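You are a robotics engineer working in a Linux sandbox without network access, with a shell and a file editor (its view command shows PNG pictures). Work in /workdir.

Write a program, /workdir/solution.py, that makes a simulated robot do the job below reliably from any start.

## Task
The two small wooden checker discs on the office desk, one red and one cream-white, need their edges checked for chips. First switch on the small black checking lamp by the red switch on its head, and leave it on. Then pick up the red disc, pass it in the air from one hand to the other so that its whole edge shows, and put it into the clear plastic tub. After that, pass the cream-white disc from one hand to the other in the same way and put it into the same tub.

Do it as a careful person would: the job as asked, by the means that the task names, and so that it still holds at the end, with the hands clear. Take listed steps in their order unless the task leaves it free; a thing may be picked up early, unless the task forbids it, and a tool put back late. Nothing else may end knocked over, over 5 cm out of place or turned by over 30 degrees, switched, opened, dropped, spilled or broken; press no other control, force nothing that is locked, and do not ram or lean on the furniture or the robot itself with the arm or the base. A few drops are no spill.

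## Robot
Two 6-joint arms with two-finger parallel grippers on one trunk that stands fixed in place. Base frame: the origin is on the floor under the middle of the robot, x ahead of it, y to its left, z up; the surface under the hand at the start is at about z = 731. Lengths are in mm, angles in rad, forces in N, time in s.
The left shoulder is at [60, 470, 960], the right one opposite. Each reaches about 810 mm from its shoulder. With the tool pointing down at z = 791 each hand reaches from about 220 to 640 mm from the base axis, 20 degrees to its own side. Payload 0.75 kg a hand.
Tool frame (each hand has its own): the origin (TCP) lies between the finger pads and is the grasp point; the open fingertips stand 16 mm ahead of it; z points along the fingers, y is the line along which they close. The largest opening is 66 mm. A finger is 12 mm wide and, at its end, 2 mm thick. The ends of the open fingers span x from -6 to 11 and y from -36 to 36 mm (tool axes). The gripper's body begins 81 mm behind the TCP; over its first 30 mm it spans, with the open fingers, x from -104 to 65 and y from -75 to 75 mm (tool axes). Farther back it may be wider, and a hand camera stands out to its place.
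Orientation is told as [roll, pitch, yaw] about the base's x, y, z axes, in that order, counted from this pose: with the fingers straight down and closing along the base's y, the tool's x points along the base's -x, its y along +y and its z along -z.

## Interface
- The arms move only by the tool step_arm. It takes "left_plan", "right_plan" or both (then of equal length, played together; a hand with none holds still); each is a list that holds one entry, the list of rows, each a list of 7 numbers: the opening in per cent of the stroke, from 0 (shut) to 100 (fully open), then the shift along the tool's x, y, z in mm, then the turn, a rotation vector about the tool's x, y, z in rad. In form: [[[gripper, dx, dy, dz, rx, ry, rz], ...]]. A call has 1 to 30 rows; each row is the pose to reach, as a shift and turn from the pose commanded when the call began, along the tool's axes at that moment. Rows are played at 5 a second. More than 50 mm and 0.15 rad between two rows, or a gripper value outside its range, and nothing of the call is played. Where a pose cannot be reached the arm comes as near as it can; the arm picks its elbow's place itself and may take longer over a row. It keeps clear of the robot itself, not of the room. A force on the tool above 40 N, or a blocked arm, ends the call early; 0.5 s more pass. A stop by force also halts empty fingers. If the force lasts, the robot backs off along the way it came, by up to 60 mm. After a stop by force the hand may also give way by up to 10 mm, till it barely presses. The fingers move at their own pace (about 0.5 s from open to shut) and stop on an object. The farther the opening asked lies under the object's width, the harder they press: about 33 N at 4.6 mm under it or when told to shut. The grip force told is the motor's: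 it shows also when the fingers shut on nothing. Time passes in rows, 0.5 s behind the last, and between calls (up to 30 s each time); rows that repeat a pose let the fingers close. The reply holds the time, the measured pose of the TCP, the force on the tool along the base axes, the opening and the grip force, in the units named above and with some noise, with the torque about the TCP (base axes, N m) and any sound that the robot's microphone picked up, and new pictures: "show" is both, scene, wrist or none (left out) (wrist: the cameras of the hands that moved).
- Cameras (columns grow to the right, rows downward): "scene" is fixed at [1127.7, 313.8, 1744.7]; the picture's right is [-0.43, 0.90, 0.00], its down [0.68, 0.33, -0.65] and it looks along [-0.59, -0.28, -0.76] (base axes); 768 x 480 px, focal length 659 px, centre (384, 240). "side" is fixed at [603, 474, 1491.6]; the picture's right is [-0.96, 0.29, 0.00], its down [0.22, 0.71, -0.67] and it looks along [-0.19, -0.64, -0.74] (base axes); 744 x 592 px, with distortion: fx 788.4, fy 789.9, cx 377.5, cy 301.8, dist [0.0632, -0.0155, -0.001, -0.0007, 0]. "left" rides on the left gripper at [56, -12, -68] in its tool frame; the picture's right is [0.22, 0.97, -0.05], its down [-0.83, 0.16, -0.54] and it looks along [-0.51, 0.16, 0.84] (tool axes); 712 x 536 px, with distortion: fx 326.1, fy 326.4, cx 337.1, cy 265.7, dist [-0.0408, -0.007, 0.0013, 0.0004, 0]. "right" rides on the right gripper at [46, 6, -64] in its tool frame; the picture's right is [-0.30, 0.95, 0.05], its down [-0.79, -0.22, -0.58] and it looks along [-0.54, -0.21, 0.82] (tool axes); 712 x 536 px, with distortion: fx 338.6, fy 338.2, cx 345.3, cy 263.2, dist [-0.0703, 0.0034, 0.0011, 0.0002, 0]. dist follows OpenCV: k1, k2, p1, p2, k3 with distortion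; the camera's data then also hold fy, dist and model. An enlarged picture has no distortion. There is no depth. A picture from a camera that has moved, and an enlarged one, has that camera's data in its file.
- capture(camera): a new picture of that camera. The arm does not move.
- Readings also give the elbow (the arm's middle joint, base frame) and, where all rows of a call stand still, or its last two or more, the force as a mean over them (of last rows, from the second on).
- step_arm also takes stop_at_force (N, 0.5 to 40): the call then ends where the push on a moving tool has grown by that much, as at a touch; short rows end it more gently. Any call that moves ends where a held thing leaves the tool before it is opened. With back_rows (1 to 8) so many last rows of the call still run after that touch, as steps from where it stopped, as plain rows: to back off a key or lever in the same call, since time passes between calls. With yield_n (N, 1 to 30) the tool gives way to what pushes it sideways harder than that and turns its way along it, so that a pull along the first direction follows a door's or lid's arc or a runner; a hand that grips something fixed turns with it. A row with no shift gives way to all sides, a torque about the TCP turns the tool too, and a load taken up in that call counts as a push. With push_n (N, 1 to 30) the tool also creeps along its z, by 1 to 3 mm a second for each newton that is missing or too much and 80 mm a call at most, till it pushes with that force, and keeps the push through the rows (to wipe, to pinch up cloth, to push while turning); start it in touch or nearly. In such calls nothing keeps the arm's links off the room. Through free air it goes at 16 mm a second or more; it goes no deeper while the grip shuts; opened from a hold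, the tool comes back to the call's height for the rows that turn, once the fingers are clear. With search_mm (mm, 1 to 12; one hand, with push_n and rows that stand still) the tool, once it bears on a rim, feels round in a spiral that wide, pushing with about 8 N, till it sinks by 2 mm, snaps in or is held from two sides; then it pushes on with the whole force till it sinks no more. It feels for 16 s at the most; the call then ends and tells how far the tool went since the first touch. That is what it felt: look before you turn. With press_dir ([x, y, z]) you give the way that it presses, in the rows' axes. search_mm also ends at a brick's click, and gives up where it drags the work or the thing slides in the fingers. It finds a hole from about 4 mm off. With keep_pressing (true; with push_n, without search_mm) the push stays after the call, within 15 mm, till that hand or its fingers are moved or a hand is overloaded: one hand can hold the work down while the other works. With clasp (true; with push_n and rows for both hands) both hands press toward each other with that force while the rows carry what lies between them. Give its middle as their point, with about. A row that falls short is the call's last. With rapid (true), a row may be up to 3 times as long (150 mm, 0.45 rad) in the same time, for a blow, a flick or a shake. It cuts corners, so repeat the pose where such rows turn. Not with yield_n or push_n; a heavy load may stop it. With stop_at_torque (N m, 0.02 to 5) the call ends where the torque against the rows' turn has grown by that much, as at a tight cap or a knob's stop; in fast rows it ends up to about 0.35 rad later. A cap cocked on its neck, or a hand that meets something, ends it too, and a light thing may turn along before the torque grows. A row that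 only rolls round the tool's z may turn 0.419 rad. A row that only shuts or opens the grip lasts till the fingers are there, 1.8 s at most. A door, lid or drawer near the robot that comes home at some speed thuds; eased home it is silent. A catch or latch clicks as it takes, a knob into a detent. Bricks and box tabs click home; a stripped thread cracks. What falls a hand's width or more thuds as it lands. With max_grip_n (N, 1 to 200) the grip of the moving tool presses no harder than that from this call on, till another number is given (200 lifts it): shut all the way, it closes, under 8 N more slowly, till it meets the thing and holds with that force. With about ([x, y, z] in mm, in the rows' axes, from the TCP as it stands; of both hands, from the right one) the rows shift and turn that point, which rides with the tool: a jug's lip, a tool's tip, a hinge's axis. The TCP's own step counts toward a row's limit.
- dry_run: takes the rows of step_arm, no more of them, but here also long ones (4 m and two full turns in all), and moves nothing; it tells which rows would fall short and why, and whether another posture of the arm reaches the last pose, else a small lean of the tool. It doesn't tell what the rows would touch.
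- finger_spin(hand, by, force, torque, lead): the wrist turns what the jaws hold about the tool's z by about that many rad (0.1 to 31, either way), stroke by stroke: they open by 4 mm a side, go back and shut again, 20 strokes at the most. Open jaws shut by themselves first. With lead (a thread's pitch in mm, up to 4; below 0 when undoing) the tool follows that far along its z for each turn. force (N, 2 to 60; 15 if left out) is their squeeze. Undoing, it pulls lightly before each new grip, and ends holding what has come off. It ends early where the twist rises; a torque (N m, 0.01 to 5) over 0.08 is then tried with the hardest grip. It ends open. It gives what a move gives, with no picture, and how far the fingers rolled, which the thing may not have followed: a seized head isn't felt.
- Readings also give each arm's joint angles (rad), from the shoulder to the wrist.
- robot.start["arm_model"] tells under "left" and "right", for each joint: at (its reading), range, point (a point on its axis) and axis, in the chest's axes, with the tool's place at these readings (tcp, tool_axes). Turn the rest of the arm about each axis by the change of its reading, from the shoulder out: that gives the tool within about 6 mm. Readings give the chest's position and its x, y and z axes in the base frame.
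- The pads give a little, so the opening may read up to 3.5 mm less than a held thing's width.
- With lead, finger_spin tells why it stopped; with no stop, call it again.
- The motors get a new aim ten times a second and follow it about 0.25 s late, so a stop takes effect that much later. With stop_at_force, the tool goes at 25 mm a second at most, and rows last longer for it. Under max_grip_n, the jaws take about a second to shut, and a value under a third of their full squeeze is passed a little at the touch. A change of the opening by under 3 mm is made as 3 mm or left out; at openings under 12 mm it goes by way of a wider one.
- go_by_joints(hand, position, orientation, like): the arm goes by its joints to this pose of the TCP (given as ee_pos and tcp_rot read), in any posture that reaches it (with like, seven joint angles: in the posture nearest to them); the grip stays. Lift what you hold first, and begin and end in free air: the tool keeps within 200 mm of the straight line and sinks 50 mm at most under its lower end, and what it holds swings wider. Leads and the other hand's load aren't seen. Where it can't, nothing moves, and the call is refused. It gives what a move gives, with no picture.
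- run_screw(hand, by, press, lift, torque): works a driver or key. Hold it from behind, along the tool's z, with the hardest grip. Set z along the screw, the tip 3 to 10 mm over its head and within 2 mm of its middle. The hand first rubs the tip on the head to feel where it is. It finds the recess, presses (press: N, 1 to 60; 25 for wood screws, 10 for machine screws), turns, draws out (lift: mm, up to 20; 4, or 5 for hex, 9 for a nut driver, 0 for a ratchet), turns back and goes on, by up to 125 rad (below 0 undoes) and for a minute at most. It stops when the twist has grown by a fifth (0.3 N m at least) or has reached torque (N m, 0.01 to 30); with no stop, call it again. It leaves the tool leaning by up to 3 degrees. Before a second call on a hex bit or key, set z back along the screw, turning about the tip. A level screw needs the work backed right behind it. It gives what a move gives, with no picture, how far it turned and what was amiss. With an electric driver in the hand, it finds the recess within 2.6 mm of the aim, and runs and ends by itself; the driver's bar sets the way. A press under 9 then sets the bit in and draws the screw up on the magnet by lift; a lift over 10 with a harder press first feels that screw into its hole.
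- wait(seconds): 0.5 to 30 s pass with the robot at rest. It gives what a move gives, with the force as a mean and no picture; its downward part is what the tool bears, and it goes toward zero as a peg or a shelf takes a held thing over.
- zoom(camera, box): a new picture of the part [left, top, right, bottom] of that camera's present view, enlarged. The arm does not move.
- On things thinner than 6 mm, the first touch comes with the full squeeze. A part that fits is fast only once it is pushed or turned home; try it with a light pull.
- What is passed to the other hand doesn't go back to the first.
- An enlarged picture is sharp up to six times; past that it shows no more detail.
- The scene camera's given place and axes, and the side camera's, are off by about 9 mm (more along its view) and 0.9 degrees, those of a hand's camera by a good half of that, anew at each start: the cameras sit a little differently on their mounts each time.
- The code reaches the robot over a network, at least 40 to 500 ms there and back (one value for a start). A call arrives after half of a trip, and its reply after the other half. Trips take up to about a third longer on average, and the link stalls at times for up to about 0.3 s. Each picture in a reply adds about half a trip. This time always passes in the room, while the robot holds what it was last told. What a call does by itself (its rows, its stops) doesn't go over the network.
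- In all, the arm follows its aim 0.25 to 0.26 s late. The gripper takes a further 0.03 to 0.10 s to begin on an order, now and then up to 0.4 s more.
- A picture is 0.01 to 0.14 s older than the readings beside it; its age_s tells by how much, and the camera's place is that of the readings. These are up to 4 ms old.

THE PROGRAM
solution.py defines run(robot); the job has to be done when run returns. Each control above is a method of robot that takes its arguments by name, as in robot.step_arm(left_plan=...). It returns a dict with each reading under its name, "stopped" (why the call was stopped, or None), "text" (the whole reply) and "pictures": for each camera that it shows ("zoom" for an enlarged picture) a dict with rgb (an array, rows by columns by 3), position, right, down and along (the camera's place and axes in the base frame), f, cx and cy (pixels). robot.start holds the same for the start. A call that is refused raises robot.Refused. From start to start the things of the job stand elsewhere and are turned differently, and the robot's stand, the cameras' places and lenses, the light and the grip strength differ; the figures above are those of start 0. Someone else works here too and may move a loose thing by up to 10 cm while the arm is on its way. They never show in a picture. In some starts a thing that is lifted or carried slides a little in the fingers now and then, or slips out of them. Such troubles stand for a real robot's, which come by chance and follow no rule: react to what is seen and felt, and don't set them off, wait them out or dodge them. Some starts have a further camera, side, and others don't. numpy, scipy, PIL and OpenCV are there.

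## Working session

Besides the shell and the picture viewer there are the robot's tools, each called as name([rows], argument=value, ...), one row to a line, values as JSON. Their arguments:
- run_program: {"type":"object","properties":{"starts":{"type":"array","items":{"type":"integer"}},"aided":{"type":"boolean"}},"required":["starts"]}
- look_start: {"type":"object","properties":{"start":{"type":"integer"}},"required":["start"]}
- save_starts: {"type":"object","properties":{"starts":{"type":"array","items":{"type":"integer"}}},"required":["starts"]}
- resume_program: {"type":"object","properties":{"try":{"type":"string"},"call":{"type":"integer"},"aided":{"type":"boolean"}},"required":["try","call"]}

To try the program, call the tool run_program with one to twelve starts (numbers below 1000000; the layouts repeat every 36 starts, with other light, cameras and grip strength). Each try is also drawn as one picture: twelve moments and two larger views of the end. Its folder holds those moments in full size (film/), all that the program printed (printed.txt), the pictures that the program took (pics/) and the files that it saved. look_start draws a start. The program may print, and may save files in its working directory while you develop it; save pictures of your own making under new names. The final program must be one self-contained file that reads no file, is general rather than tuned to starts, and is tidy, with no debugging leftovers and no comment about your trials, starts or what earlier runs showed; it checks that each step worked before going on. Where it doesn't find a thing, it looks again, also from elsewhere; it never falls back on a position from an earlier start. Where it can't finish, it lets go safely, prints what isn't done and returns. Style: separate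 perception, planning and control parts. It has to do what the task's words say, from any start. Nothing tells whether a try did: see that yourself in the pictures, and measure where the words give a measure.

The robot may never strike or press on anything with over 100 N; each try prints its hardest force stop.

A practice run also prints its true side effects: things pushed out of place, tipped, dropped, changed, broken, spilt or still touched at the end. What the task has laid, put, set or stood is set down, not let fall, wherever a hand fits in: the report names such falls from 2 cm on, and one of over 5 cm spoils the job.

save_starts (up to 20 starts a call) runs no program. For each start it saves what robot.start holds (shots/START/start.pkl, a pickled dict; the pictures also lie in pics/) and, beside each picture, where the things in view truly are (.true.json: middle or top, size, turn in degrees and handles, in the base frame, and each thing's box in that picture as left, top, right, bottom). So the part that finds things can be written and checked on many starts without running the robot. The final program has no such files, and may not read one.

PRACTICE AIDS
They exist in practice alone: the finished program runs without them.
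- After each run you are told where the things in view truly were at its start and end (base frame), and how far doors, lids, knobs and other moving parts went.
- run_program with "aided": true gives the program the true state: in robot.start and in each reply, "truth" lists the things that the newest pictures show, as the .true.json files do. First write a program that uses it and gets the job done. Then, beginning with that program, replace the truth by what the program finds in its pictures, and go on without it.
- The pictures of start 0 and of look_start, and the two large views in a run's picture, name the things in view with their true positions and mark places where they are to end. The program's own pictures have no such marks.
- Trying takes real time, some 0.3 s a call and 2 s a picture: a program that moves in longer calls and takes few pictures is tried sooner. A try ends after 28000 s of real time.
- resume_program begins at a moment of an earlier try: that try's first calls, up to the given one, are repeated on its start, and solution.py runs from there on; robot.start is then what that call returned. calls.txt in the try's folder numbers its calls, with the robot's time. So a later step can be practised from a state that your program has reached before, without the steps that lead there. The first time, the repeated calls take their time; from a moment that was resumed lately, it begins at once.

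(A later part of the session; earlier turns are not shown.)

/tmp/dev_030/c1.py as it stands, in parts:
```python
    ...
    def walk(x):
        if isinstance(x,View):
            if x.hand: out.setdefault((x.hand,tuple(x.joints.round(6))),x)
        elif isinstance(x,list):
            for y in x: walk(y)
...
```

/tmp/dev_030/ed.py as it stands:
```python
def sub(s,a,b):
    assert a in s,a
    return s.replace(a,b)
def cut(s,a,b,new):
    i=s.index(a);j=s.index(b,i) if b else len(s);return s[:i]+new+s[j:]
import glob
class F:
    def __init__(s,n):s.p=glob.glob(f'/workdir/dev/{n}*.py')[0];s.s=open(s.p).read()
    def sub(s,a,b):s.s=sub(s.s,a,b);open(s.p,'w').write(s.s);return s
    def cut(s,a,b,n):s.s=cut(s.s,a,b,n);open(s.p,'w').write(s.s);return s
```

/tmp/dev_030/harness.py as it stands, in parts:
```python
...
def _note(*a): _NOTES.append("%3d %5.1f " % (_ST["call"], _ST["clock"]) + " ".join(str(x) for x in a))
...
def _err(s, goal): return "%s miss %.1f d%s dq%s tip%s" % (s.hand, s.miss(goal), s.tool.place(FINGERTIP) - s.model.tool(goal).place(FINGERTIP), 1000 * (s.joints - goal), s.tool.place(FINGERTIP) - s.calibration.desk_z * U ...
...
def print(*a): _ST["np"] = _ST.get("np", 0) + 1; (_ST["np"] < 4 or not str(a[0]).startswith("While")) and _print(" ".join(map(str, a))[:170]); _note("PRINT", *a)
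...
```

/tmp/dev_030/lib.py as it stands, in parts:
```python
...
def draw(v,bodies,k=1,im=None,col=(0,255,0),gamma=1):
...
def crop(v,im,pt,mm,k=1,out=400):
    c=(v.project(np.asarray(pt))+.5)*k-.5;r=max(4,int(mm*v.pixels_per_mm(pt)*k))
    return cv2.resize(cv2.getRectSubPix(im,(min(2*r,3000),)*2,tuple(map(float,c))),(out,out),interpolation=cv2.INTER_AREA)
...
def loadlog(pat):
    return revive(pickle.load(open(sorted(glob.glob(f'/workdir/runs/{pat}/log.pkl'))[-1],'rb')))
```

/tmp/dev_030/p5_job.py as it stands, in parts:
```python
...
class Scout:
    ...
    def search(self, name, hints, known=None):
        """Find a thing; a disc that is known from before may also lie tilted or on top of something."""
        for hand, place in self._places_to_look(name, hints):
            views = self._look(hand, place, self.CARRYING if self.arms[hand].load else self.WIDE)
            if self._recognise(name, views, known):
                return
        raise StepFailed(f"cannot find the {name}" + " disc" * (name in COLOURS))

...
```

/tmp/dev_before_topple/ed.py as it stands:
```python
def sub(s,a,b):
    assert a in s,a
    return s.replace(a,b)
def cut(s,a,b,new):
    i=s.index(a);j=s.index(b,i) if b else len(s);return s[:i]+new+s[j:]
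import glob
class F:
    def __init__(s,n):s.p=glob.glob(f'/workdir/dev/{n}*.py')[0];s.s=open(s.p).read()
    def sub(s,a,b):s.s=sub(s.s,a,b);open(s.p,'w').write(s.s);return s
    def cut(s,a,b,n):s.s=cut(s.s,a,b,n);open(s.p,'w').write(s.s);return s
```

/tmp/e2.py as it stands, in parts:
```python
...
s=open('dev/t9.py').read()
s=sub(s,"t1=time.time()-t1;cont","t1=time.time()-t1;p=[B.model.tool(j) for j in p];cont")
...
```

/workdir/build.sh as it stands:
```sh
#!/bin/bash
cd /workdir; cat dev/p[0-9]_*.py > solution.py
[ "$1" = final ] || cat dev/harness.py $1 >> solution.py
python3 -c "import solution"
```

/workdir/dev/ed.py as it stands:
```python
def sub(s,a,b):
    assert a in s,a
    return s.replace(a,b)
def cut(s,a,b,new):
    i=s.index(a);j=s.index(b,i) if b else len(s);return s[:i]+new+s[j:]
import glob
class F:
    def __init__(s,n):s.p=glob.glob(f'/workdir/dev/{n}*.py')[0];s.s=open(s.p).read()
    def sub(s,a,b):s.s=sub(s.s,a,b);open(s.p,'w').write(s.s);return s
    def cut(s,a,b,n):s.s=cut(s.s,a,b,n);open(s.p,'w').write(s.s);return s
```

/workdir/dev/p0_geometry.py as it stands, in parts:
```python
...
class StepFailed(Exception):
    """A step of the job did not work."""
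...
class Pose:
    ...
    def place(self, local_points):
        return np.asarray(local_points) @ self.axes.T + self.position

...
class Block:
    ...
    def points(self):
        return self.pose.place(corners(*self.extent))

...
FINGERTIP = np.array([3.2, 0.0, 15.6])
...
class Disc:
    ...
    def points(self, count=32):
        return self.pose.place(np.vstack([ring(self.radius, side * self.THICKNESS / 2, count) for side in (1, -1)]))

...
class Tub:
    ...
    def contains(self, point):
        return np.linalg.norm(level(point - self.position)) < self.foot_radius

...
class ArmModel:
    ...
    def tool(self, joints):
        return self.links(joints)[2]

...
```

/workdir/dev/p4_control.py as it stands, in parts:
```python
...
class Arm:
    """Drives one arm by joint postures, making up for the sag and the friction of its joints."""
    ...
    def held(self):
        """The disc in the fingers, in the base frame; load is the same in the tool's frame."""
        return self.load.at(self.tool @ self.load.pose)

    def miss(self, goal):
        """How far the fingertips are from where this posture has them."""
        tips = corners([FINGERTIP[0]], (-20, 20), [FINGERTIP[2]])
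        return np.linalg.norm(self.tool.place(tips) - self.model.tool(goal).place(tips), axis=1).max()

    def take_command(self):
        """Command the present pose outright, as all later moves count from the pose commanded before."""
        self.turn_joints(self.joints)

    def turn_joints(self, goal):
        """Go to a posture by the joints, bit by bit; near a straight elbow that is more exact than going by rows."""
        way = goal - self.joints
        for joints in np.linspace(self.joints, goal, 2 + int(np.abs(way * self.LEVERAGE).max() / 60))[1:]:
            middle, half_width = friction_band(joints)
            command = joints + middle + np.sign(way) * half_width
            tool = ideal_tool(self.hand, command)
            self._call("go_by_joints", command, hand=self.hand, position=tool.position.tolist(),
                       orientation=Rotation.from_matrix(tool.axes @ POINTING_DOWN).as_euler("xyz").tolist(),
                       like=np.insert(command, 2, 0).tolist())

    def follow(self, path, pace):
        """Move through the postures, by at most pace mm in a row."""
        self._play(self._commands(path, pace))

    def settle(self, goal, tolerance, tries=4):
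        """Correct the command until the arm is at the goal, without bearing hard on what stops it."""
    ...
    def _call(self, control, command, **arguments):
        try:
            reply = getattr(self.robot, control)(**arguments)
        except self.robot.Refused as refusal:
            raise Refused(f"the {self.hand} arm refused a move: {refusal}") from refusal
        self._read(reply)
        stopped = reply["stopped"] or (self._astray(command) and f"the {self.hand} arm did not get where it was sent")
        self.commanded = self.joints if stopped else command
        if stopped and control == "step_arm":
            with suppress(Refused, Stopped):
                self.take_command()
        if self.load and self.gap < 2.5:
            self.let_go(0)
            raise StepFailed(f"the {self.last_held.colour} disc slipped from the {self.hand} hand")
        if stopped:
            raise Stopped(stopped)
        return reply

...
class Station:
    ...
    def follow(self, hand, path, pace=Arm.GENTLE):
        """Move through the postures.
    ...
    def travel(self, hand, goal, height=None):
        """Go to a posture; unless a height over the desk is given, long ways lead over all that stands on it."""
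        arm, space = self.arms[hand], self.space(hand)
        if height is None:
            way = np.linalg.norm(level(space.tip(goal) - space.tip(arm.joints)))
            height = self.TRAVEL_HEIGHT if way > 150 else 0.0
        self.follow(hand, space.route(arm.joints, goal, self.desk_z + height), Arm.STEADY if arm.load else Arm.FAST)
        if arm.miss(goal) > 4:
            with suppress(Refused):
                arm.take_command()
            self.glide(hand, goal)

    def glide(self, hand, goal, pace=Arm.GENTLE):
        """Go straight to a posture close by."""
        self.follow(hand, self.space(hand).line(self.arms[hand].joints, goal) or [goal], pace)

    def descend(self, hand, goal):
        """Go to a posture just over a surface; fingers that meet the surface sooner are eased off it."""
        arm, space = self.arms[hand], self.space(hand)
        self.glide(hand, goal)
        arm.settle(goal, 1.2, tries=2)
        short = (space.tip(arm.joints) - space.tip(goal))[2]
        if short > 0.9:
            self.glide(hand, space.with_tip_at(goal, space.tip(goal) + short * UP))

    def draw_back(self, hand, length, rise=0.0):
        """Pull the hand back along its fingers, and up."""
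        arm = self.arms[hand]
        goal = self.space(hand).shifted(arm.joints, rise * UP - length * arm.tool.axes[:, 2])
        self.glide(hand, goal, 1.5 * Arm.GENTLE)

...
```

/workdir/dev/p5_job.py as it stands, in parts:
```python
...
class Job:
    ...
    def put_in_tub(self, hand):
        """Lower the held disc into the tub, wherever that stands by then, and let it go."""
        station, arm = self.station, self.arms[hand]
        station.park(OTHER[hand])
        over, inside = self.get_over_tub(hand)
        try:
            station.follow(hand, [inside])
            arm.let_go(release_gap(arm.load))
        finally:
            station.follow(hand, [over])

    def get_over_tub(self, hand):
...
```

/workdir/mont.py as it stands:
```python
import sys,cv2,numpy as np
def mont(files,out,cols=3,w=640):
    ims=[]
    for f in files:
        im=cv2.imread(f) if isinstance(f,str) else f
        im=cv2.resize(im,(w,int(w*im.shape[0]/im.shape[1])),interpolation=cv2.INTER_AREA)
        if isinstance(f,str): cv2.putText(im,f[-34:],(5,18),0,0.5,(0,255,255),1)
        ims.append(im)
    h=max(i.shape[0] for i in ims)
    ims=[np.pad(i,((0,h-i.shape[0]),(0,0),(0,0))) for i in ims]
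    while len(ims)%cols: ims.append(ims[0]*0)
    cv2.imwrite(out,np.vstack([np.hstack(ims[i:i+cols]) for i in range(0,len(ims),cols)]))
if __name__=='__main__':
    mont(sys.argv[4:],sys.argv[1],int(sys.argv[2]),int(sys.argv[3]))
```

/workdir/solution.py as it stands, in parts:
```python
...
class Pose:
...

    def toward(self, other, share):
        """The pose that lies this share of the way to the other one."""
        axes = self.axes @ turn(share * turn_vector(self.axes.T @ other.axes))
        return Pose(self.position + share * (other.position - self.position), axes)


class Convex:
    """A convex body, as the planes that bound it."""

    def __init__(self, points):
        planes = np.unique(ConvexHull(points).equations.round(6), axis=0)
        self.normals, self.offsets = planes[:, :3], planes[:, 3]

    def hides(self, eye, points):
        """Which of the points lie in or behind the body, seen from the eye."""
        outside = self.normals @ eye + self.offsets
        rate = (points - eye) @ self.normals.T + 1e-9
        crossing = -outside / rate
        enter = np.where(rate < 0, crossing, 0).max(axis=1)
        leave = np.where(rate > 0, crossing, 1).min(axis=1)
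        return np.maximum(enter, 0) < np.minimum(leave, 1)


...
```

```bash
cd /workdir && python3 - <<'EOF'
exec(open('dev/ed.py').read())
F('p4').cut('    def take_command(self):','    def turn_joints','''    def relax(self):
        """Command the present pose outright, which also gives later moves a known pose to count from."""
        with suppress(Refused, Stopped):
            self.turn_joints(self.joints)

''').sub('''            with suppress(Refused, Stopped):
                self.take_command()
''','''            self.relax()
''').sub('''            with suppress(Refused):
                arm.take_command()
''','''            arm.relax()
''').cut('    def descend(self','    def draw_back','''    def descend(self, hand, goal):
        """Go to a posture just over a surface, and relax, so that fingers that meet it sooner don't bear on it."""
        self.glide(hand, goal)
        self.arms[hand].settle(goal, 1.2, tries=2)
        self.arms[hand].relax()

''')
F('p5').sub('''            with suppress(Refused):
                arm.take_command()
''','''            arm.relax()
''').sub('''            station.follow(hand, [inside])
''','''            station.follow(hand, [inside])
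            arm.relax()
            if not self.things["tub"].contains(arm.held.position) or arm.miss(inside) > 25:
                raise StepFailed("the disc did not get down into the tub")
''')
open('dev/harness.py','a').write('''_relax = Arm.relax
def _relax2(s):
    q = s.joints; _relax(s); _note("  relax", _err(s, q))
Arm.relax = _relax2
''')
EOF
grep -n take_command dev/p*.py dev/harness.py; ./build.sh
```

```text
(no output)
```

run_program(starts=[57605,97205,100800,104401,108002,111603,115204,118806])

```text
start 57605: the program ran to its end; ended at 321 s after 132 calls; force stops 1, the hardest at 40 N; side effects: none; picture: runs/033_start57605/film.png
truly, at the start (base frame, mm): bill lamp switch middle [602.0, -99.0, 878.0], turned to -25.0 degrees (shut -25.0, open 25.0); checker middle [294.0, -341.0, 737.0], turned 25.0 degrees; clear deli tub middle [744.0, 235.0, 767.0], turned -65.0 degrees; checker middle [490.0, -145.0, 737.0], turned -83.0 degrees; fire extinguisher middle [327.0, -948.0, 1311.0], turned -136.0 degrees; top right spares cabinet drawer middle [584.0, -673.0, 980.0], slid to 0.0 (shut 0.0, open 125.0); second right spares cabinet drawer middle [584.0, -673.0, 907.0], slid to 0.0 (shut 0.0, open 125.0); third right spares cabinet drawer middle [584.0, -673.0, 834.0], slid to 0.0 (shut 0.0, open 125.0); top third spares cabinet drawer middle [653.0, -606.0, 980.0], slid to 0.0 (shut 0.0, open 125.0); second third spares cabinet drawer middle [653.0, -606.0, 907.0], slid to 0.0 (shut 0.0, open 125.0); bottom right spares cabinet drawer middle [584.0, -673.0, 761.0], slid to 0.0 (shut 0.0, open 125.0)
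truly, at the end (base frame, mm): bill lamp switch middle [602.0, -99.0, 890.0], turned to 25.0 degrees (shut -25.0, open 25.0); checker middle [737.0, 213.0, 741.0], turned -49.0 degrees; clear deli tub middle [744.0, 235.0, 767.0], turned -65.0 degrees; checker middle [734.0, 235.0, 748.0], turned -7.0 degrees; rubber foot middle [570.0, -659.0, 897.0], turned 75.0 degrees; top right spares cabinet drawer middle [584.0, -673.0, 980.0], slid to 0.0 (shut 0.0, open 125.0)
truly, parts that move: bill lamp switch turns from -25 (shut) to 25 (open) degrees: -25 at the start, -25 to 25 on the way, 25 at the end; top right spares cabinet drawer slides from 0 (shut) to 125 (open) mm: 0 at the start, 0 to 0 on the way, 0 at the end; second right spares cabinet drawer slides from 0 (shut) to 125 (open) mm: 0 at the start, 0 to 0 on the way, 0 at the end; third right spares cabinet drawer slides from 0 (shut) to 125 (open) mm: 0 at the start, 0 to 0 on the way, 0 at the end; top third spares cabinet drawer slides from 0 (shut) to 125 (open) mm: 0 at the start, 0 to 0 on the way, 0 at the end; second third spares cabinet drawer slides from 0 (shut) to 125 (open) mm: 0 at the start, 0 to 0 on the way, 0 at the end; bottom right spares cabinet drawer slides from 0 (shut) to 125 (open) mm: 0 at the start, 0 to 0 on the way, 0 at the end; top office desk drawer slides from 0 (shut) to 525 (open) mm: 0 at the start, 0 to 0 on the way, 0 at the end
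The lamp is on and both discs are in the tub.
calls 132 clock 321.0

start 97205: the program ran to its end; ended at 279 s after 134 calls; force stops 2, the hardest at 40 N; side effects: none; picture: runs/033_start97205/film.png
truly, at the start (base frame, mm): bill lamp switch middle [602.0, -99.0, 878.0], turned to -25.0 degrees (shut -25.0, open 25.0); checker middle [294.0, -341.0, 737.0], turned 25.0 degrees; clear deli tub middle [744.0, 235.0, 767.0], turned -65.0 degrees; checker middle [490.0, -145.0, 737.0], turned -83.0 degrees
truly, at the end (base frame, mm): bill lamp switch middle [602.0, -99.0, 890.0], turned to 25.0 degrees (shut -25.0, open 25.0); checker middle [741.0, 258.0, 741.0], turned 9.0 degrees; clear deli tub middle [744.0, 234.0, 767.0], turned -65.0 degrees; checker middle [731.0, 214.0, 741.0], turned -28.0 degrees; spare knob middle [625.0, -576.0, 974.0], turned -159.0 degrees; rubber foot middle [570.0, -659.0, 897.0], turned 75.0 degrees; top right spares cabinet drawer middle [584.0, -673.0, 980.0], slid to 0.0 (shut 0.0, open 125.0); top third spares cabinet drawer middle [653.0, -606.0, 980.0], slid to 0.0 (shut 0.0, open 125.0)
truly, parts that move: bill lamp switch turns from -25 (shut) to 25 (open) degrees: -25 at the start, -25 to 25 on the way, 25 at the end; top office desk drawer slides from 0 (shut) to 525 (open) mm: 0 at the start, 0 to 0 on the way, 0 at the end; top second spares cabinet drawer slides from 0 (shut) to 125 (open) mm: 0 at the start, 0 to 0 on the way, 0 at the end; second second spares cabinet drawer slides from 0 (shut) to 125 (open) mm: 0 at the start, 0 to 0 on the way, 0 at the end; top third spares cabinet drawer slides from 0 (shut) to 125 (open) mm: 0 at the start, 0 to 0 on the way,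 0 at the end; second third spares cabinet drawer slides from 0 (shut) to 125 (open) mm: 0 at the start, 0 to 0 on the way, 0 at the end; top left spares cabinet drawer slides from 0 (shut) to 125 (open) mm: 0 at the start, 0 to 0 on the way, 0 at the end; top right spares cabinet drawer slides from 0 (shut) to 125 (open) mm: 0 at the start, 0 to 0 on the way, 0 at the end
The lamp is on and both discs are in the tub.
calls 134 clock 279.5

start 100800: the program ran to its end; ended at 286 s after 124 calls; force stops 0; side effects: none; picture: runs/033_start100800/film.png
truly, at the start (base frame, mm): bill lamp switch middle [610.0, -124.0, 877.0], turned to -25.0 degrees (shut -25.0, open 25.0); checker middle [450.0, -137.0, 736.0], turned 31.0 degrees; clear deli tub middle [620.0, 86.0, 764.0], turned -90.0 degrees; checker middle [411.0, -204.0, 736.0], turned 41.0 degrees; top office desk drawer middle [391.0, -355.0, 600.0], slid to 0.0 (shut 0.0, open 525.0); spare knob middle [595.0, -597.0, 974.0], turned -161.0 degrees; hose fitting middle [735.0, -479.0, 903.0], turned -80.0 degrees
truly, at the end (base frame, mm): bill lamp switch middle [610.0, -124.0, 889.0], turned to 25.0 degrees (shut -25.0, open 25.0); checker middle [601.0, 100.0, 751.0], turned 144.0 degrees; clear deli tub middle [620.0, 86.0, 764.0], turned -91.0 degrees; checker middle [638.0, 77.0, 751.0], turned -17.0 degrees; spare knob middle [595.0, -597.0, 974.0], turned -161.0 degrees; top right spares cabinet drawer middle [534.0, -694.0, 979.0], slid to 0.0 (shut 0.0, open 125.0); rubber foot middle [522.0, -678.0, 897.0], turned -110.0 degrees; top third spares cabinet drawer middle [610.0, -633.0, 979.0], slid to 0.0 (shut 0.0, open 125.0); spare knob middle [611.0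, -635.0, 974.0], turned -109.0 degrees; second right spares cabinet drawer middle [534.0, -694.0, 906.0], slid to 0.0 (shut 0.0, open 125.0); second third spares cabinet drawer middle [610.0, -633.0, 906.0], slid to 0.0 (shut 0.0, open 125.0)
truly, parts that move: bill lamp switch turns from -25 (shut) to 25 (open) degrees: -25 at the start, -25 to 25 on the way, 25 at the end; top office desk drawer slides from 0 (shut) to 525 (open) mm: 0 at the start, 0 to 0 on the way, 0 at the end; top second spares cabinet drawer slides from 0 (shut) to 125 (open) mm: 0 at the start, 0 to 0 on the way, 0 at the end; top left spares cabinet drawer slides from 0 (shut) to 125 (open) mm: 0 at the start, 0 to 0 on the way, 0 at the end; second second spares cabinet drawer slides from 0 (shut) to 125 (open) mm: 0 at the start, 0 to 0 on the way, 0 at the end; second left spares cabinet drawer slides from 0 (shut) to 125 (open) mm: 0 at the start, 0 to 0 on the way, 0 at the end; top third spares cabinet drawer slides from 0 (shut) to 125 (open) mm: 0 at the start, 0 to 0 on the way, 0 at the end; second third spares cabinet drawer slides from 0 (shut) to 125 (open) mm: 0 at the start, 0 to 0 on the way, 0 at the end
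The lamp is on and both discs are in the tub.
calls 124 clock 285.6

start 104401: the program ran to its end; ended at 282 s after 123 calls; force stops 0; side effects: none; picture: runs/033_start104401/film.png
truly, at the start (base frame, mm): bill lamp switch middle [608.0, -39.0, 870.0], turned to -25.0 degrees (shut -25.0, open 25.0); checker middle [362.0, -94.0, 728.0], turned -168.0 degrees; clear deli tub middle [675.0, 269.0, 759.0], turned -61.0 degrees; checker middle [492.0, -175.0, 728.0], turned -35.0 degrees
truly, at the end (base frame, mm): bill lamp switch middle [608.0, -39.0, 882.0], turned to 25.0 degrees (shut -25.0, open 25.0); checker middle [673.0, 269.0, 746.0], turned 165.0 degrees; clear deli tub middle [675.0, 269.0, 759.0], turned -61.0 degrees; checker middle [696.0, 293.0, 745.0], turned -49.0 degrees; spare knob middle [644.0, -518.0, 967.0], turned -175.0 degrees; top right spares cabinet drawer middle [618.0, -614.0, 972.0], slid to 0.0 (shut 0.0, open 125.0); rubber foot middle [603.0, -600.0, 890.0], turned -102.0 degrees
truly, parts that move: bill lamp switch turns from -25 (shut) to 25 (open) degrees: -25 at the start, -25 to 25 on the way, 25 at the end; top office desk drawer slides from 0 (shut) to 525 (open) mm: 0 at the start, 0 to 0 on the way, 0 at the end; top second spares cabinet drawer slides from 0 (shut) to 125 (open) mm: 0 at the start, 0 to 0 on the way, 0 at the end; second second spares cabinet drawer slides from 0 (shut) to 125 (open) mm: 0 at the start, 0 to 0 on the way, 0 at the end; top left spares cabinet drawer slides from 0 (shut) to 125 (open) mm: 0 at the start, 0 to 0 on the way, 0 at the end; top third spares cabinet drawer slides from 0 (shut) to 125 (open) mm: 0 at the start, 0 to 0 on the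 way, 0 at the end; second left spares cabinet drawer slides from 0 (shut) to 125 (open) mm: 0 at the start, 0 to 0 on the way, 0 at the end; second third spares cabinet drawer slides from 0 (shut) to 125 (open) mm: 0 at the start, 0 to 0 on the way, 0 at the end
The lamp is on and both discs are in the tub.
calls 123 clock 281.5

start 108002: the program ran to its end; ended at 287 s after 116 calls; force stops 0; side effects: none; picture: runs/033_start108002/film.png
truly, at the start (base frame, mm): bill lamp switch middle [525.0, 324.0, 883.0], turned to -25.0 degrees (shut -25.0, open 25.0); checker middle [481.0, 32.0, 741.0], turned 35.0 degrees; clear deli tub middle [420.0, 625.0, 771.0], turned -172.0 degrees; checker middle [463.0, 127.0, 741.0], turned -82.0 degrees; desk phone nine key middle [605.0, 595.0, 780.0], slid to -0.0 (shut 0.0, open 2.0); desk phone zero key middle [585.0, 615.0, 775.0], slid to -0.0 (shut 0.0, open 2.0)
truly, at the end (base frame, mm): bill lamp switch middle [525.0, 324.0, 894.0], turned to 25.0 degrees (shut -25.0, open 25.0); checker middle [418.0, 624.0, 756.0], turned -147.0 degrees; clear deli tub middle [420.0, 625.0, 771.0], turned -172.0 degrees; checker middle [450.0, 611.0, 755.0], turned 65.0 degrees
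truly, parts that move: bill lamp switch turns from -25 (shut) to 25 (open) degrees: -25 at the start, -25 to 25 on the way, 25 at the end; desk phone nine key slides from 0 (shut) to 2 (open) mm: -0 at the start, -0 to -0 on the way, -0 at the end; desk phone zero key slides from 0 (shut) to 2 (open) mm: -0 at the start, -0 to -0 on the way, -0 at the end; top office desk drawer slides from 0 (shut) to 525 (open) mm: 0 at the start, 0 to 0 on the way, 0 at the end; second right spares cabinet drawer slides from 0 (shut) to 125 (open) mm: 0 at the start, 0 to 0 on the way, 0 at the end; top right spares cabinet drawer slides from 0 (shut) to 125 (open) mm: 0 at the start, 0 to 0 on the way, 0 at the end; second third spares cabinet drawer slides from 0 (shut) to 125 (open) mm: 0 at the start, 0 to 0 on the way, 0 at the end; top third spares cabinet drawer slides from 0 (shut) to 125 (open) mm: 0 at the start, 0 to 0 on the way, 0 at the end
The lamp is on and both discs are in the tub.
calls 116 clock 287.4

start 111603: the program ran to its end; ended at 301 s after 126 calls; force stops 0; side effects: none; picture: runs/033_start111603/film.png
truly, at the start (base frame, mm): bill lamp switch middle [530.0, -141.0, 876.0], turned to -25.0 degrees (shut -25.0, open 25.0); checker middle [314.0, -346.0, 734.0], turned -112.0 degrees; clear deli tub middle [535.0, 42.0, 764.0], turned -143.0 degrees; checker middle [396.0, -132.0, 734.0], turned 150.0 degrees; spare knob middle [549.0, -603.0, 973.0], turned -172.0 degrees; hose fitting middle [666.0, -512.0, 902.0], turned -76.0 degrees; star nozzle middle [595.0, -556.0, 823.0], turned -80.0 degrees; top second spares cabinet drawer middle [634.0, -584.0, 978.0], slid to 0.0 (shut 0.0, open 125.0); top third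 spares cabinet drawer middle [563.0, -650.0, 978.0], slid to 0.0 (shut 0.0, open 125.0); spare knob middle [564.0, -652.0, 973.0], turned -105.0 degrees; second second spares cabinet drawer middle [634.0, -584.0, 905.0], slid to 0.0 (shut 0.0, open 125.0); second third spares cabinet drawer middle [563.0, -650.0, 905.0], slid to 0.0 (shut 0.0, open 125.0); top left spares cabinet drawer middle [706.0, -519.0, 978.0], slid to 0.0 (shut 0.0, open 125.0); top office desk drawer middle [327.0, -386.0, 599.0], slid to 0.0 (shut 0.0, open 525.0); rubber foot middle [477.0, -700.0, 896.0], turned -107.0 degrees; second left spares cabinet drawer middle [706.0, -519.0, 905.0], slid to 0.0 (shut 0.0, open 125.0)
truly, at the end (base frame, mm): bill lamp switch middle [530.0, -141.0, 888.0], turned to 25.0 degrees (shut -25.0, open 25.0); checker middle [540.0, 45.0, 752.0], turned -45.0 degrees; clear deli tub middle [534.0, 42.0, 764.0], turned -144.0 degrees; checker middle [509.0, 38.0, 752.0], turned 144.0 degrees; spare knob middle [549.0, -603.0, 973.0], turned -172.0 degrees; top third spares cabinet drawer middle [563.0, -650.0, 978.0], slid to 0.0 (shut 0.0, open 125.0); spare knob middle [564.0, -652.0, 973.0], turned -105.0 degrees; top right spares cabinet drawer middle [491.0, -715.0, 978.0], slid to 0.0 (shut 0.0, open 125.0); top second spares cabinet drawer middle [634.0, -584.0, 978.0], slid to 0.0 (shut 0.0, open 125.0); second third spares cabinet drawer middle [563.0, -650.0, 905.0], slid to 0.0 (shut 0.0, open 125.0); star nozzle middle [595.0, -556.0, 823.0], turned -80.0 degrees; second right spares cabinet drawer middle [491.0, -715.0, 905.0], slid to 0.0 (shut 0.0, open 125.0); hose fitting middle [666.0, -512.0, 902.0], turned -76.0 degrees; second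 second spares cabinet drawer middle [634.0, -584.0, 905.0], slid to 0.0 (shut 0.0, open 125.0); tap washer middle [549.0, -634.0, 817.0], turned 149.0 degrees
truly, parts that move: bill lamp switch turns from -25 (shut) to 25 (open) degrees: -25 at the start, -25 to 25 on the way, 25 at the end; top second spares cabinet drawer slides from 0 (shut) to 125 (open) mm: 0 at the start, 0 to 0 on the way, 0 at the end; top third spares cabinet drawer slides from 0 (shut) to 125 (open) mm: 0 at the start, 0 to 0 on the way, 0 at the end; second second spares cabinet drawer slides from 0 (shut) to 125 (open) mm: 0 at the start, 0 to 0 on the way, 0 at the end; second third spares cabinet drawer slides from 0 (shut) to 125 (open) mm: 0 at the start, 0 to 0 on the way, 0 at the end; top left spares cabinet drawer slides from 0 (shut) to 125 (open) mm: 0 at the start, 0 to 0 on the way, 0 at the end; top office desk drawer slides from 0 (shut) to 525 (open) mm: 0 at the start, 0 to 0 on the way, 0 at the end; second left spares cabinet drawer slides from 0 (shut) to 125 (open) mm: 0 at the start, 0 to 0 on the way, 0 at the end
The lamp is on and both discs are in the tub.
calls 126 clock 301.4

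start 115204: the program ran to its end; ended at 275 s after 118 calls; force stops 0; side effects: none; picture: runs/033_start115204/film.png
truly, at the start (base frame, mm): bill lamp switch middle [621.0, 36.0, 883.0], turned to -25.0 degrees (shut -25.0, open 25.0); checker middle [315.0, -79.0, 741.0], turned 99.0 degrees; clear deli tub middle [618.0, 270.0, 772.0], turned 44.0 degrees; checker middle [541.0, -79.0, 741.0], turned 168.0 degrees
truly, at the end (base frame, mm): bill lamp switch middle [621.0, 36.0, 895.0], turned to 25.0 degrees (shut -25.0, open 25.0); checker middle [618.0, 269.0, 756.0], turned -169.0 degrees; clear deli tub middle [618.0, 270.0, 772.0], turned 44.0 degrees; checker middle [631.0, 243.0, 756.0], turned -155.0 degrees; top right spares cabinet drawer middle [671.0, -536.0, 985.0], slid to 0.0 (shut 0.0, open 125.0); second right spares cabinet drawer middle [671.0, -536.0, 912.0], slid to 0.0 (shut 0.0, open 125.0)
truly, parts that move: bill lamp switch turns from -25 (shut) to 25 (open) degrees: -25 at the start, -25 to 25 on the way, 25 at the end; top office desk drawer slides from 0 (shut) to 525 (open) mm: 0 at the start, 0 to 0 on the way, 0 at the end; top second spares cabinet drawer slides from 0 (shut) to 125 (open) mm: 0 at the start, 0 to 0 on the way, 0 at the end; top third spares cabinet drawer slides from 0 (shut) to 125 (open) mm: 0 at the start, 0 to 0 on the way, 0 at the end; second second spares cabinet drawer slides from 0 (shut) to 125 (open) mm: 0 at the start, 0 to 0 on the way, 0 at the end; second third spares cabinet drawer slides from 0 (shut) to 125 (open) mm: 0 at the start, 0 to 0 on the way, 0 at the end; top left spares cabinet drawer slides from 0 (shut) to 125 (open) mm: 0 at the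 start, 0 to 0 on the way, 0 at the end; top right spares cabinet drawer slides from 0 (shut) to 125 (open) mm: 0 at the start, 0 to 0 on the way, 0 at the end
The lamp is on and both discs are in the tub.
calls 118 clock 274.5

start 118806: the program ran to its end; ended at 308 s after 124 calls; force stops 0; side effects: none; picture: runs/033_start118806/film.png
truly, at the start (base frame, mm): bill lamp switch middle [603.0, -4.0, 872.0], turned to -25.0 degrees (shut -25.0, open 25.0); checker middle [484.0, -258.0, 731.0], turned 23.0 degrees; clear deli tub middle [681.0, 302.0, 759.0], turned 80.0 degrees; checker middle [369.0, -134.0, 731.0], turned 108.0 degrees
truly, at the end (base frame, mm): bill lamp switch middle [603.0, -4.0, 884.0], turned to 25.0 degrees (shut -25.0, open 25.0); checker middle [689.0, 305.0, 745.0], turned 140.0 degrees; clear deli tub middle [681.0, 302.0, 759.0], turned 80.0 degrees; checker middle [677.0, 280.0, 745.0], turned -25.0 degrees; top right spares cabinet drawer middle [648.0, -577.0, 974.0], slid to 0.0 (shut 0.0, open 125.0); second right spares cabinet drawer middle [648.0, -577.0, 901.0], slid to 0.0 (shut 0.0, open 125.0)
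truly, parts that move: bill lamp switch turns from -25 (shut) to 25 (open) degrees: -25 at the start, -25 to 25 on the way, 25 at the end; top office desk drawer slides from 0 (shut) to 525 (open) mm: 0 at the start, 0 to 0 on the way, 0 at the end; second third spares cabinet drawer slides from 0 (shut) to 125 (open) mm: 0 at the start, 0 to 0 on the way, 0 at the end; top third spares cabinet drawer slides from 0 (shut) to 125 (open) mm: 0 at the start, 0 to 0 on the way, 0 at the end; top second spares cabinet drawer slides from 0 (shut) to 125 (open) mm: 0 at the start, 0 to 0 on the way, 0 at the end; second second spares cabinet drawer slides from 0 (shut) to 125 (open) mm: 0 at the start, 0 to 0 on the way, 0 at the end; top right spares cabinet drawer slides from 0 (shut) to 125 (open) mm: 0 at the start, 0 to 0 on the way, 0 at the end; second right spares cabinet drawer slides from 0 (shut) to 125 (open) mm: 0 at the start, 0 to 0 on the way, 0 at the end
The lamp is on and both discs are in the tub.
calls 124 clock 307.4
```

```bash
cd /workdir && grep -h "relax" runs/033*/notes.txt | sed 's/dq\[[^]]*\]//' | tr -s ' ' | sort -k6 -n -r | head -8 | cut -c1-120; echo; grep -h "relax right" runs/033*/notes.txt | sed 's/dq\[[^]]*\]//' | tr -s ' ' | awk '$1>30' | cut -c1-110 | head -8; python3 dev/scan.py '033*' | sed -E 's/lamp@[0-9]+ moved [0-9]+;? ?//g'
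```

```text
123 301.7 relax left miss 3.8 d[-1.5 1.2 -3.3] tip[737.7 237.8 47.5] F[-16 5 -2]
111 258.9 relax left miss 2.8 d[-1.3 1. -2.2] tip[627.5 249.6 27.7] F[ 6 -2 -3]
117 292.3 relax left miss 1.8 d[-1.6 0.4 -0.6] tip[676. 285.4 25.7] F[-10 3 -2]
125 262.6 relax left miss 1.4 d[-1. 0.8 0.6] tip[735. 241.9 43.2] F[-21 7 -1]
117 271.7 relax left miss 1.4 d[-0.2 -0. 1.4] tip[619.7 84.4 43.4] F[-16 10 -1]
 92 202.8 relax right miss 1.3 d[-1.2 0. -0.5] tip[ 497.8 -172.6 2.2] F[-1 -1 -3]
 83 203.4 relax left miss 1.3 d[-0.8 0.8 -0.8] tip[742.8 237.9 58.4] F[-4 0 -2]
 30 63.8 relax left miss 1.3 d[-1.2 -0.5 0. ] tip[487.5 121.4 279.3] F[-8 8 -8]

 57 112.5 relax right miss 0.1 d[ 0.1 -0.1 -0. ] tip[ 449.3 -137.4 3.1] F[ 3 3 -2]
 94 208.8 relax right miss 0.6 d[-0. 0.6 0.1] tip[ 410.2 -203.4 2.9] F[ 4 4 -2]
 53 113.6 relax right miss 0.6 d[-0.1 -0.5 -0.3] tip[367.1 -92.2 3.6] F[ 0 -1 -4]
 92 202.8 relax right miss 1.3 d[-1.2 0. -0.5] tip[ 497.8 -172.6 2.2] F[-1 -1 -3]
 50 112.8 relax right miss 0.5 d[-0.4 -0.2 -0.2] tip[481.8 30.2 4.2] F[12 14 -4]
 86 210.9 relax right miss 1.2 d[-0.9 -0.2 -0.6] tip[465.5 125.8 5.1] F[-3 -2 -2]
 51 106.8 relax right miss 0.5 d[ 0.2 0.4 -0. ] tip[ 307.9 -348.8 3.4] F[ 0 0 -2]
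 91 202.0 relax right miss 0.2 d[-0. 0.1 0.1] tip[ 392.8 -134.5 3.8] F[ 0 0 -3]
033_start100800 slide@78 15.7; slide@80 2.7
033_start104401 
033_start108002 
033_start111603 slide@112 6.5; slide@114 9.8
033_start115204 
033_start118806 slide@103 3.1
033_start97205 red@26 low 0.70; slide@75 7.3; slide@117 3.7
```

```bash
cd /workdir && cat > /tmp/s5.py <<'EOF'
import glob,re,numpy as np
np.set_printoptions(precision=1,suppress=True)
rows=[]
for d in sorted(glob.glob('/workdir/runs/02[68]*')+glob.glob('/workdir/runs/03[023]*')):
    held=None;out=[]
    for l in open(d+'/notes.txt'):
        if '> trace' in l or '> pass_over' in l: held=None
        g=re.search(r'set_opening left 0.0 -> ([\d.]+)',l)
        if g: gap=g[1]
        m=re.search(r'fit_held_disc ([-\d.]+) (red|white) \[([^]]*)\] r[\d.]+ n\[([^]]*)\]',l)
        if m and abs(int(m[4].split()[1]))>70:
            p=np.array(m[3].split(),float);t=float(l.split()[1])
            if held: out.append('%s g%s %2.0fs (%4.1f %4.1f)'%(m[2][0],gap,t-held[0],*(p-held[1])[[0,2]]))
            held=(t,p)
    print(d.split('/')[-1][:3],d.split('start')[-1].rjust(6),'L%2d'%(int(d.split('start')[-1])%36),' | '.join(out))
EOF
python3 /tmp/s5.py
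```

```text
026  14403 L 3 r g7.4 21s ( 0.3 -2.2) | w g7.4 18s ( 0.1 -1.3)
026 250214 L14 r g8.2 29s (-1.0  2.7) | w g8.2 27s (-1.2  2.4)
026    407 L11 r g7.7 32s ( 0.2  1.9) | w g7.6 32s (-0.6  0.3)
026 500024 L20 r g7.6 30s ( 0.7 -1.1) | w g7.6 18s (-1.0  0.9)
026 612015 L15 r g7.7 25s (-0.3  0.0) | w g7.7 22s (-0.3  1.0)
026 731033 L17 r g8.7 19s (-0.7  2.5) | w g8.7 20s (-0.6  0.1)
026   8112 L12 r g7.2 22s ( 0.4 -1.1) | w g7.5 20s (-0.7  0.5)
026 842058 L18 r g8.1 26s ( 0.6  0.0) | w g8.1 25s (-0.2  2.8)
026  90013 L13 r g7.7 22s (-0.3 -0.8) | w g7.7 20s (-0.7  1.3)
026 953047 L19 r g7.8 27s (-1.1  4.7) | w g7.8 23s (-1.1  1.2)
028  10823 L23 r g8.3 24s (-0.4  2.2) | w g8.3 29s (-0.9  1.2)
028  14424 L24 r g8.5 24s ( 0.8  0.1) | w g8.4 24s ( 3.1  3.8)
028  18025 L25 r g7.8 25s (-0.9  0.8) | w g7.8 26s ( 3.3 -0.7)
028  21626 L26 r g7.6 21s ( 1.7  4.0) | w g7.6 21s (-0.6  1.4)
028  25227 L27 r g8.4 21s (-1.0  0.9) | w g8.4 26s (-0.5  0.4)
028  28829 L29 r g8.4 31s ( 0.4  4.8) | w g8.4 31s ( 0.0  0.0)
028  32432 L32 r g7.3 24s (-1.1  2.6) | w g7.5 23s ( 0.2  2.9)
028  36034 L34 r g7.9 26s ( 1.9  5.8) | r g7.9 11s (-0.1  0.2) | w g7.9 32s ( 2.3  2.5)
028   3621 L21 r g8.6 25s (-0.2  2.1) | w g8.6 28s (-0.5  2.2)
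028   7222 L22 r g8.1 21s (-0.5  1.5) | w g8.2 21s (-0.6  2.3)
030  39628 L28 r g8.0 22s (-1.8  2.5) | w g8.0 25s ( 0.1  0.8)
030  43230 L30 r g8.6 22s (-0.4  3.6) | w g8.6 24s (-1.6  4.3)
030  46831 L31 r g8.4 22s ( 1.0  0.2) | w g8.4 24s ( 0.6  0.6)
030  50433 L33 r g8.1 23s (-0.5  1.8) | w g8.1 24s (-0.2 -0.1)
030  54035 L35 r g8.2 20s (-1.0  2.0) | w g7.8 20s ( 2.3 11.7) | w g7.8 10s (-0.2  0.5)
030  57605 L 5 r g8.2 23s (-0.2  0.1) | w g8.2 22s (-0.4  0.3) | w g8.2 44s ( 0.0  0.1)
030  61215 L15 r g7.8 24s (-0.6  1.4) | w g7.8 23s ( 0.4  2.5)
030  64816 L16 r g7.8 21s ( 0.8  2.5) | w g8.1 21s (-1.0  1.3)
030  68417 L17 r g8.6 23s (-0.6  2.3) | w g8.6 21s (-1.1  1.7)
030  72014 L14 r g8.5 28s ( 0.9  0.7) | w g8.5 28s ( 0.7  2.1)
030  75618 L18 r g8.1 31s (-2.4  2.1) | w g8.1 28s (-1.9  5.2)
030  79209 L 9 r g8.2 32s (-0.8  0.9) | w g8.0 33s (-0.5  0.5)
032  46831 L31 r g8.4 29s ( 0.1  0.2) | w g8.4 28s ( 0.1  0.2)
032  57605 L 5 r g8.2 26s ( 1.2  3.0) | w g8.2 21s (-0.6  0.7)
032  82805 L 5 r g8.3 21s (-0.6  1.6) | w g8.3 25s ( 3.0  7.0) | w g8.3  8s (-0.2  0.8)
032  86433 L33 r g7.9 22s ( 1.8  3.0) | w g7.9 21s ( 3.2  1.3)
032  90005 L 5 r g8.3 26s (-1.3  2.5) | w g8.3 22s (-1.5  4.2)
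032  93634 L34 r g8.0 22s (-1.4  2.1) | w g8.0 22s (-0.4  0.4)
033 100800 L 0 r g8.0 22s ( 8.9 12.9) | r g8.0 11s (-0.7  2.6) | w g8.0 23s (-0.3  0.9)
033 104401 L 1 r g7.4 21s ( 0.3  0.6) | w g7.4 22s (-0.3  0.6)
033 108002 L 2 r g8.5 30s (-0.5  1.6) | w g8.6 24s (-1.6  1.5)
033 111603 L 3 r g7.3 22s (-0.9  1.3) | w g7.3 25s ( 3.5 -5.3) | w g7.3 10s (-2.9  9.3) | w g7.3 10s (-0.4  0.7)
033 115204 L 4 r g7.8 22s (-0.1  1.2) | w g7.8 21s (-0.9  1.6)
033 118806 L 6 r g8.4 35s (-0.1 -0.5) | w g8.4 25s (-0.3 -0.4)
033  57605 L 5 r g8.2 21s (-0.1 -0.1) | w g8.2 21s (-0.2  0.7)
033  97205 L 5 r g8.3 20s (-2.8  6.7) | w g8.6 20s (-0.7  3.6)
```

```bash
cd /workdir && cat > /tmp/s6.py <<'EOF'
exec(open('dev/lib.py').read())
rows=[]
for r,c in (('033_start100800',78),('033_start111603',112),('030_start54035',110),('033_start97205',75)):
    L=[e for e in loadlog(r) if e[0]=='fit_held_disc']
    i=[k for k,e in enumerate(L) if e[1]==c][0];ims=[]
    for e in L[i-1:i+2]:
        name,call,a,k,res,_=e
        v=[v for v in a[0] if v.hand=='left'][0];tool=a[1]
        im=draw(v,[tool.place(res.thing.points())]);im=draw(v,[tool.place(L[i-1][4].thing.points())],im=im,col=(255,0,0))
        ims.append(crop(v,im,tool.place(FINGERTIP),40,out=300));print(r,call,res.thing.position,round(res.score,2))
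    rows.append(np.vstack(ims))
cv2.imwrite('/tmp/s6.png',np.hstack(rows))
EOF
python3 /tmp/s6.py
```

```text
033_start100800 74 [ 3.64  0.41 12.39] 0.93
033_start100800 78 [12.52  0.14 25.33] 0.81
033_start100800 80 [11.8   0.43 27.95] 0.98
033_start111603 108 [ 3.37  0.24 12.52] 0.97
033_start111603 112 [ 6.86 -1.05  7.17] 0.96
033_start111603 114 [ 3.97  0.18 16.53] 0.93
030_start54035 106 [ 2.43 -0.1  12.36] 0.98
030_start54035 110 [ 4.68  0.15 24.12] 0.92
030_start54035 112 [ 4.46  0.17 24.61] 1.0
033_start97205 71 [ 3.7   0.17 12.82] 0.95
033_start97205 75 [ 0.89  0.59 19.51] 0.95
033_start97205 99 [ 3.75  0.11 14.04] 0.99
```

View /tmp/s6.png

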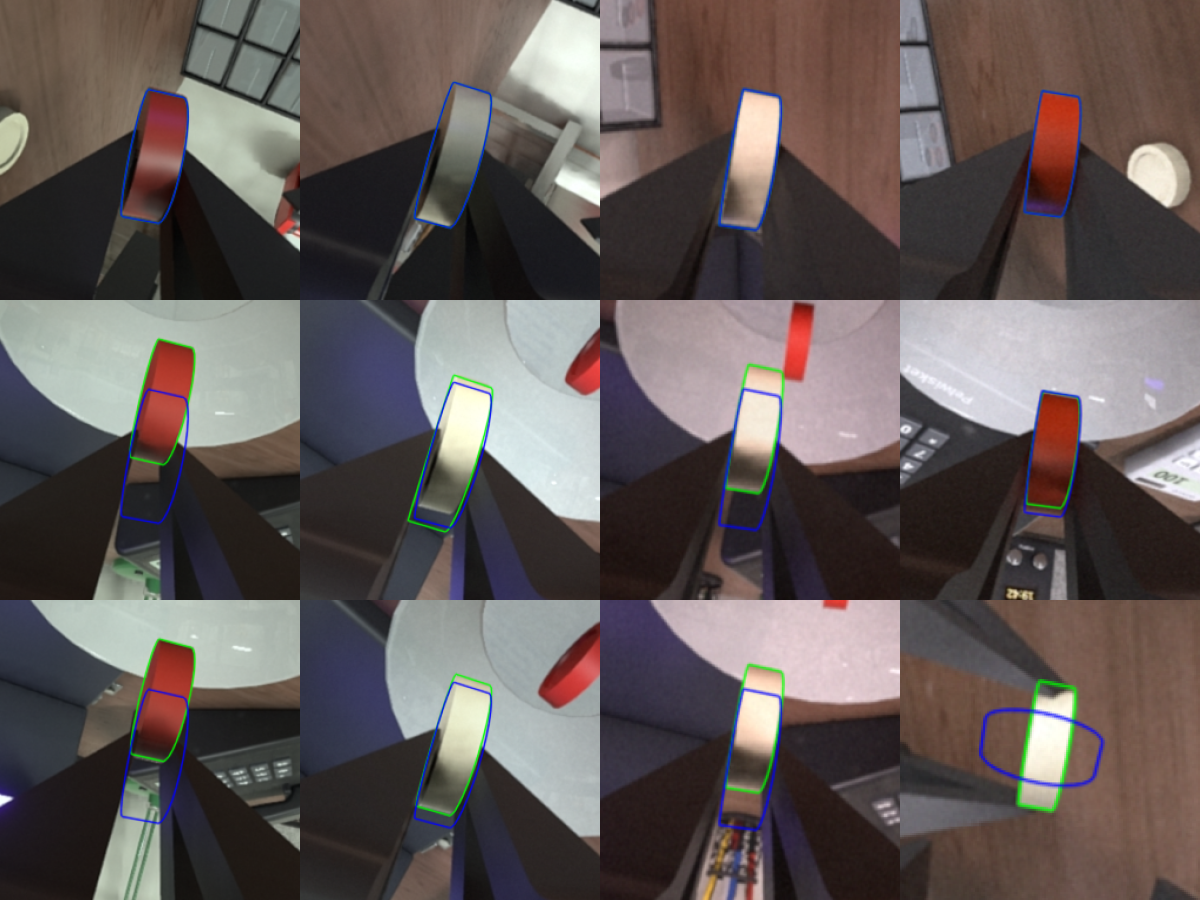

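```bash
cd /workdir && ./build.sh final && wc -l solution.py && awk 'length>120{print FILENAME": "FNR}' solution.py; python3 -m pyflakes solution.py 2>&1 | head; python3 - <<'EOF'
import ast,re,collections
src=open('solution.py').read();t=ast.parse(src)
words=collections.Counter(re.findall(r'[A-Za-z_]\w*',re.sub(r'""".*?"""','',src,flags=re.S)))
for n in ast.walk(t):
    if isinstance(n,(ast.FunctionDef,ast.ClassDef)) and words[n.name]<2 and not n.name.startswith('__'):print('unused',n.name)
    if isinstance(n,ast.Name) and isinstance(n.ctx,ast.Store) and words[n.id]<2:print('unused var',n.id)
    if isinstance(n,ast.Attribute) and isinstance(n.ctx,ast.Store) and words[n.attr]<2:print('unused attr',n.attr)
    if isinstance(n,ast.alias) and words[(n.asname or n.name)]<2:print('unused import',n.name)
    if isinstance(n,ast.FunctionDef):
        used={m.id for m in ast.walk(n) if isinstance(m,ast.Name) and isinstance(m.ctx,ast.Load)}
        for a in n.args.args:
            if a.arg not in used and a.arg!='self':print('unused arg',n.name,a.arg)
        for m in ast.walk(n):
            if isinstance(m,ast.Name) and isinstance(m.ctx,ast.Store) and m.id not in used and m.id!='_':print('unused local',n.name,m.id)
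attrs={n.attr for n in ast.walk(t) if isinstance(n,ast.Attribute) and isinstance(n.ctx,ast.Load)}
for c in t.body:
    if isinstance(c,ast.ClassDef):
        for f in c.body:
            if isinstance(f,ast.FunctionDef) and f.name not in attrs and not f.name.startswith('__'):print('unused method',c.name,f.name)
EOF
grep -n -i -E "truth|open\(|pickle|debug|trial|TODO|print\(" solution.py; grep -n -B3 -A1 "^# =====" solution.py | grep -v "^--" | sed -n 1,200p | awk -F'[-:]' '{print}' | grep -c .; tail -5 solution.py; python3 - <<'EOF'
import re
s=open('/workdir/solution.py').read()
print([s[:m.start()].count('\n')+1 for m in re.finditer(r'\n{4,}',s)], [s[:m.start()].count('\n')+1 for m in re.finditer(r'[^\n=]\n{1,2}(def |class |# ====.*\n# [A-Z])',s)], re.findall(r' +\n',s)[:3])
EOF
```

```text
2088 solution.py
python3.13: No module named pyflakes
unused method Pose toward
518:        def misfit(trial, outlines=outlines):
519:            placed = bodies(trial)
581:            values = robust_fit(lambda trial: self.misfit(self._mount(trial)), values, np.zeros(6),
1897:        print("Not done: " + "; ".join(undone) if undone else "The lamp is on and both discs are in the tub.")
1906:                print(f"While {name}: {trouble}")
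70
        station.park(hand)


def run(robot):
    Job(robot).run()
[] [] []
```

```bash
cd /workdir && python3 - <<'EOF'
exec(open('dev/ed.py').read())
F('p0').cut('\n    def toward(self','\n\nclass Convex','')
EOF
sed -i 's/\btrial\b/candidate/g' dev/p1_vision.py; ./build.sh final && awk 'length>120{print FILENAME": "FNR}' solution.py; sed -n 84,96p solution.py; cp solution.py /tmp/final_a.py; python3 -c "
import random;random.seed(5)
print([36*random.randrange(4000,27000)+L for L in (7,8,10,11,12,13,19,20,21,24,25,29)])
print([36*random.randrange(4000,27000)+L for L in (9,14,15,16,17,18,22,26,27,31,32,33)])"
```

```text
        return np.asarray(local_points) @ self.axes.T + self.position

    def local(self, points):
        return (np.asarray(points) - self.position) @ self.axes

    def shifted(self, shift):
        return Pose(self.position + shift, self.axes)


class Convex:
    """A convex body, as the planes that bound it."""

    def __init__(self, points):
[878803, 445328, 566938, 958475, 913152, 769261, 178219, 693272, 437781, 909564, 205189, 329033]
[277533, 582566, 697335, 434860, 593153, 785430, 264298, 821042, 438147, 159475, 399668, 625497]
```

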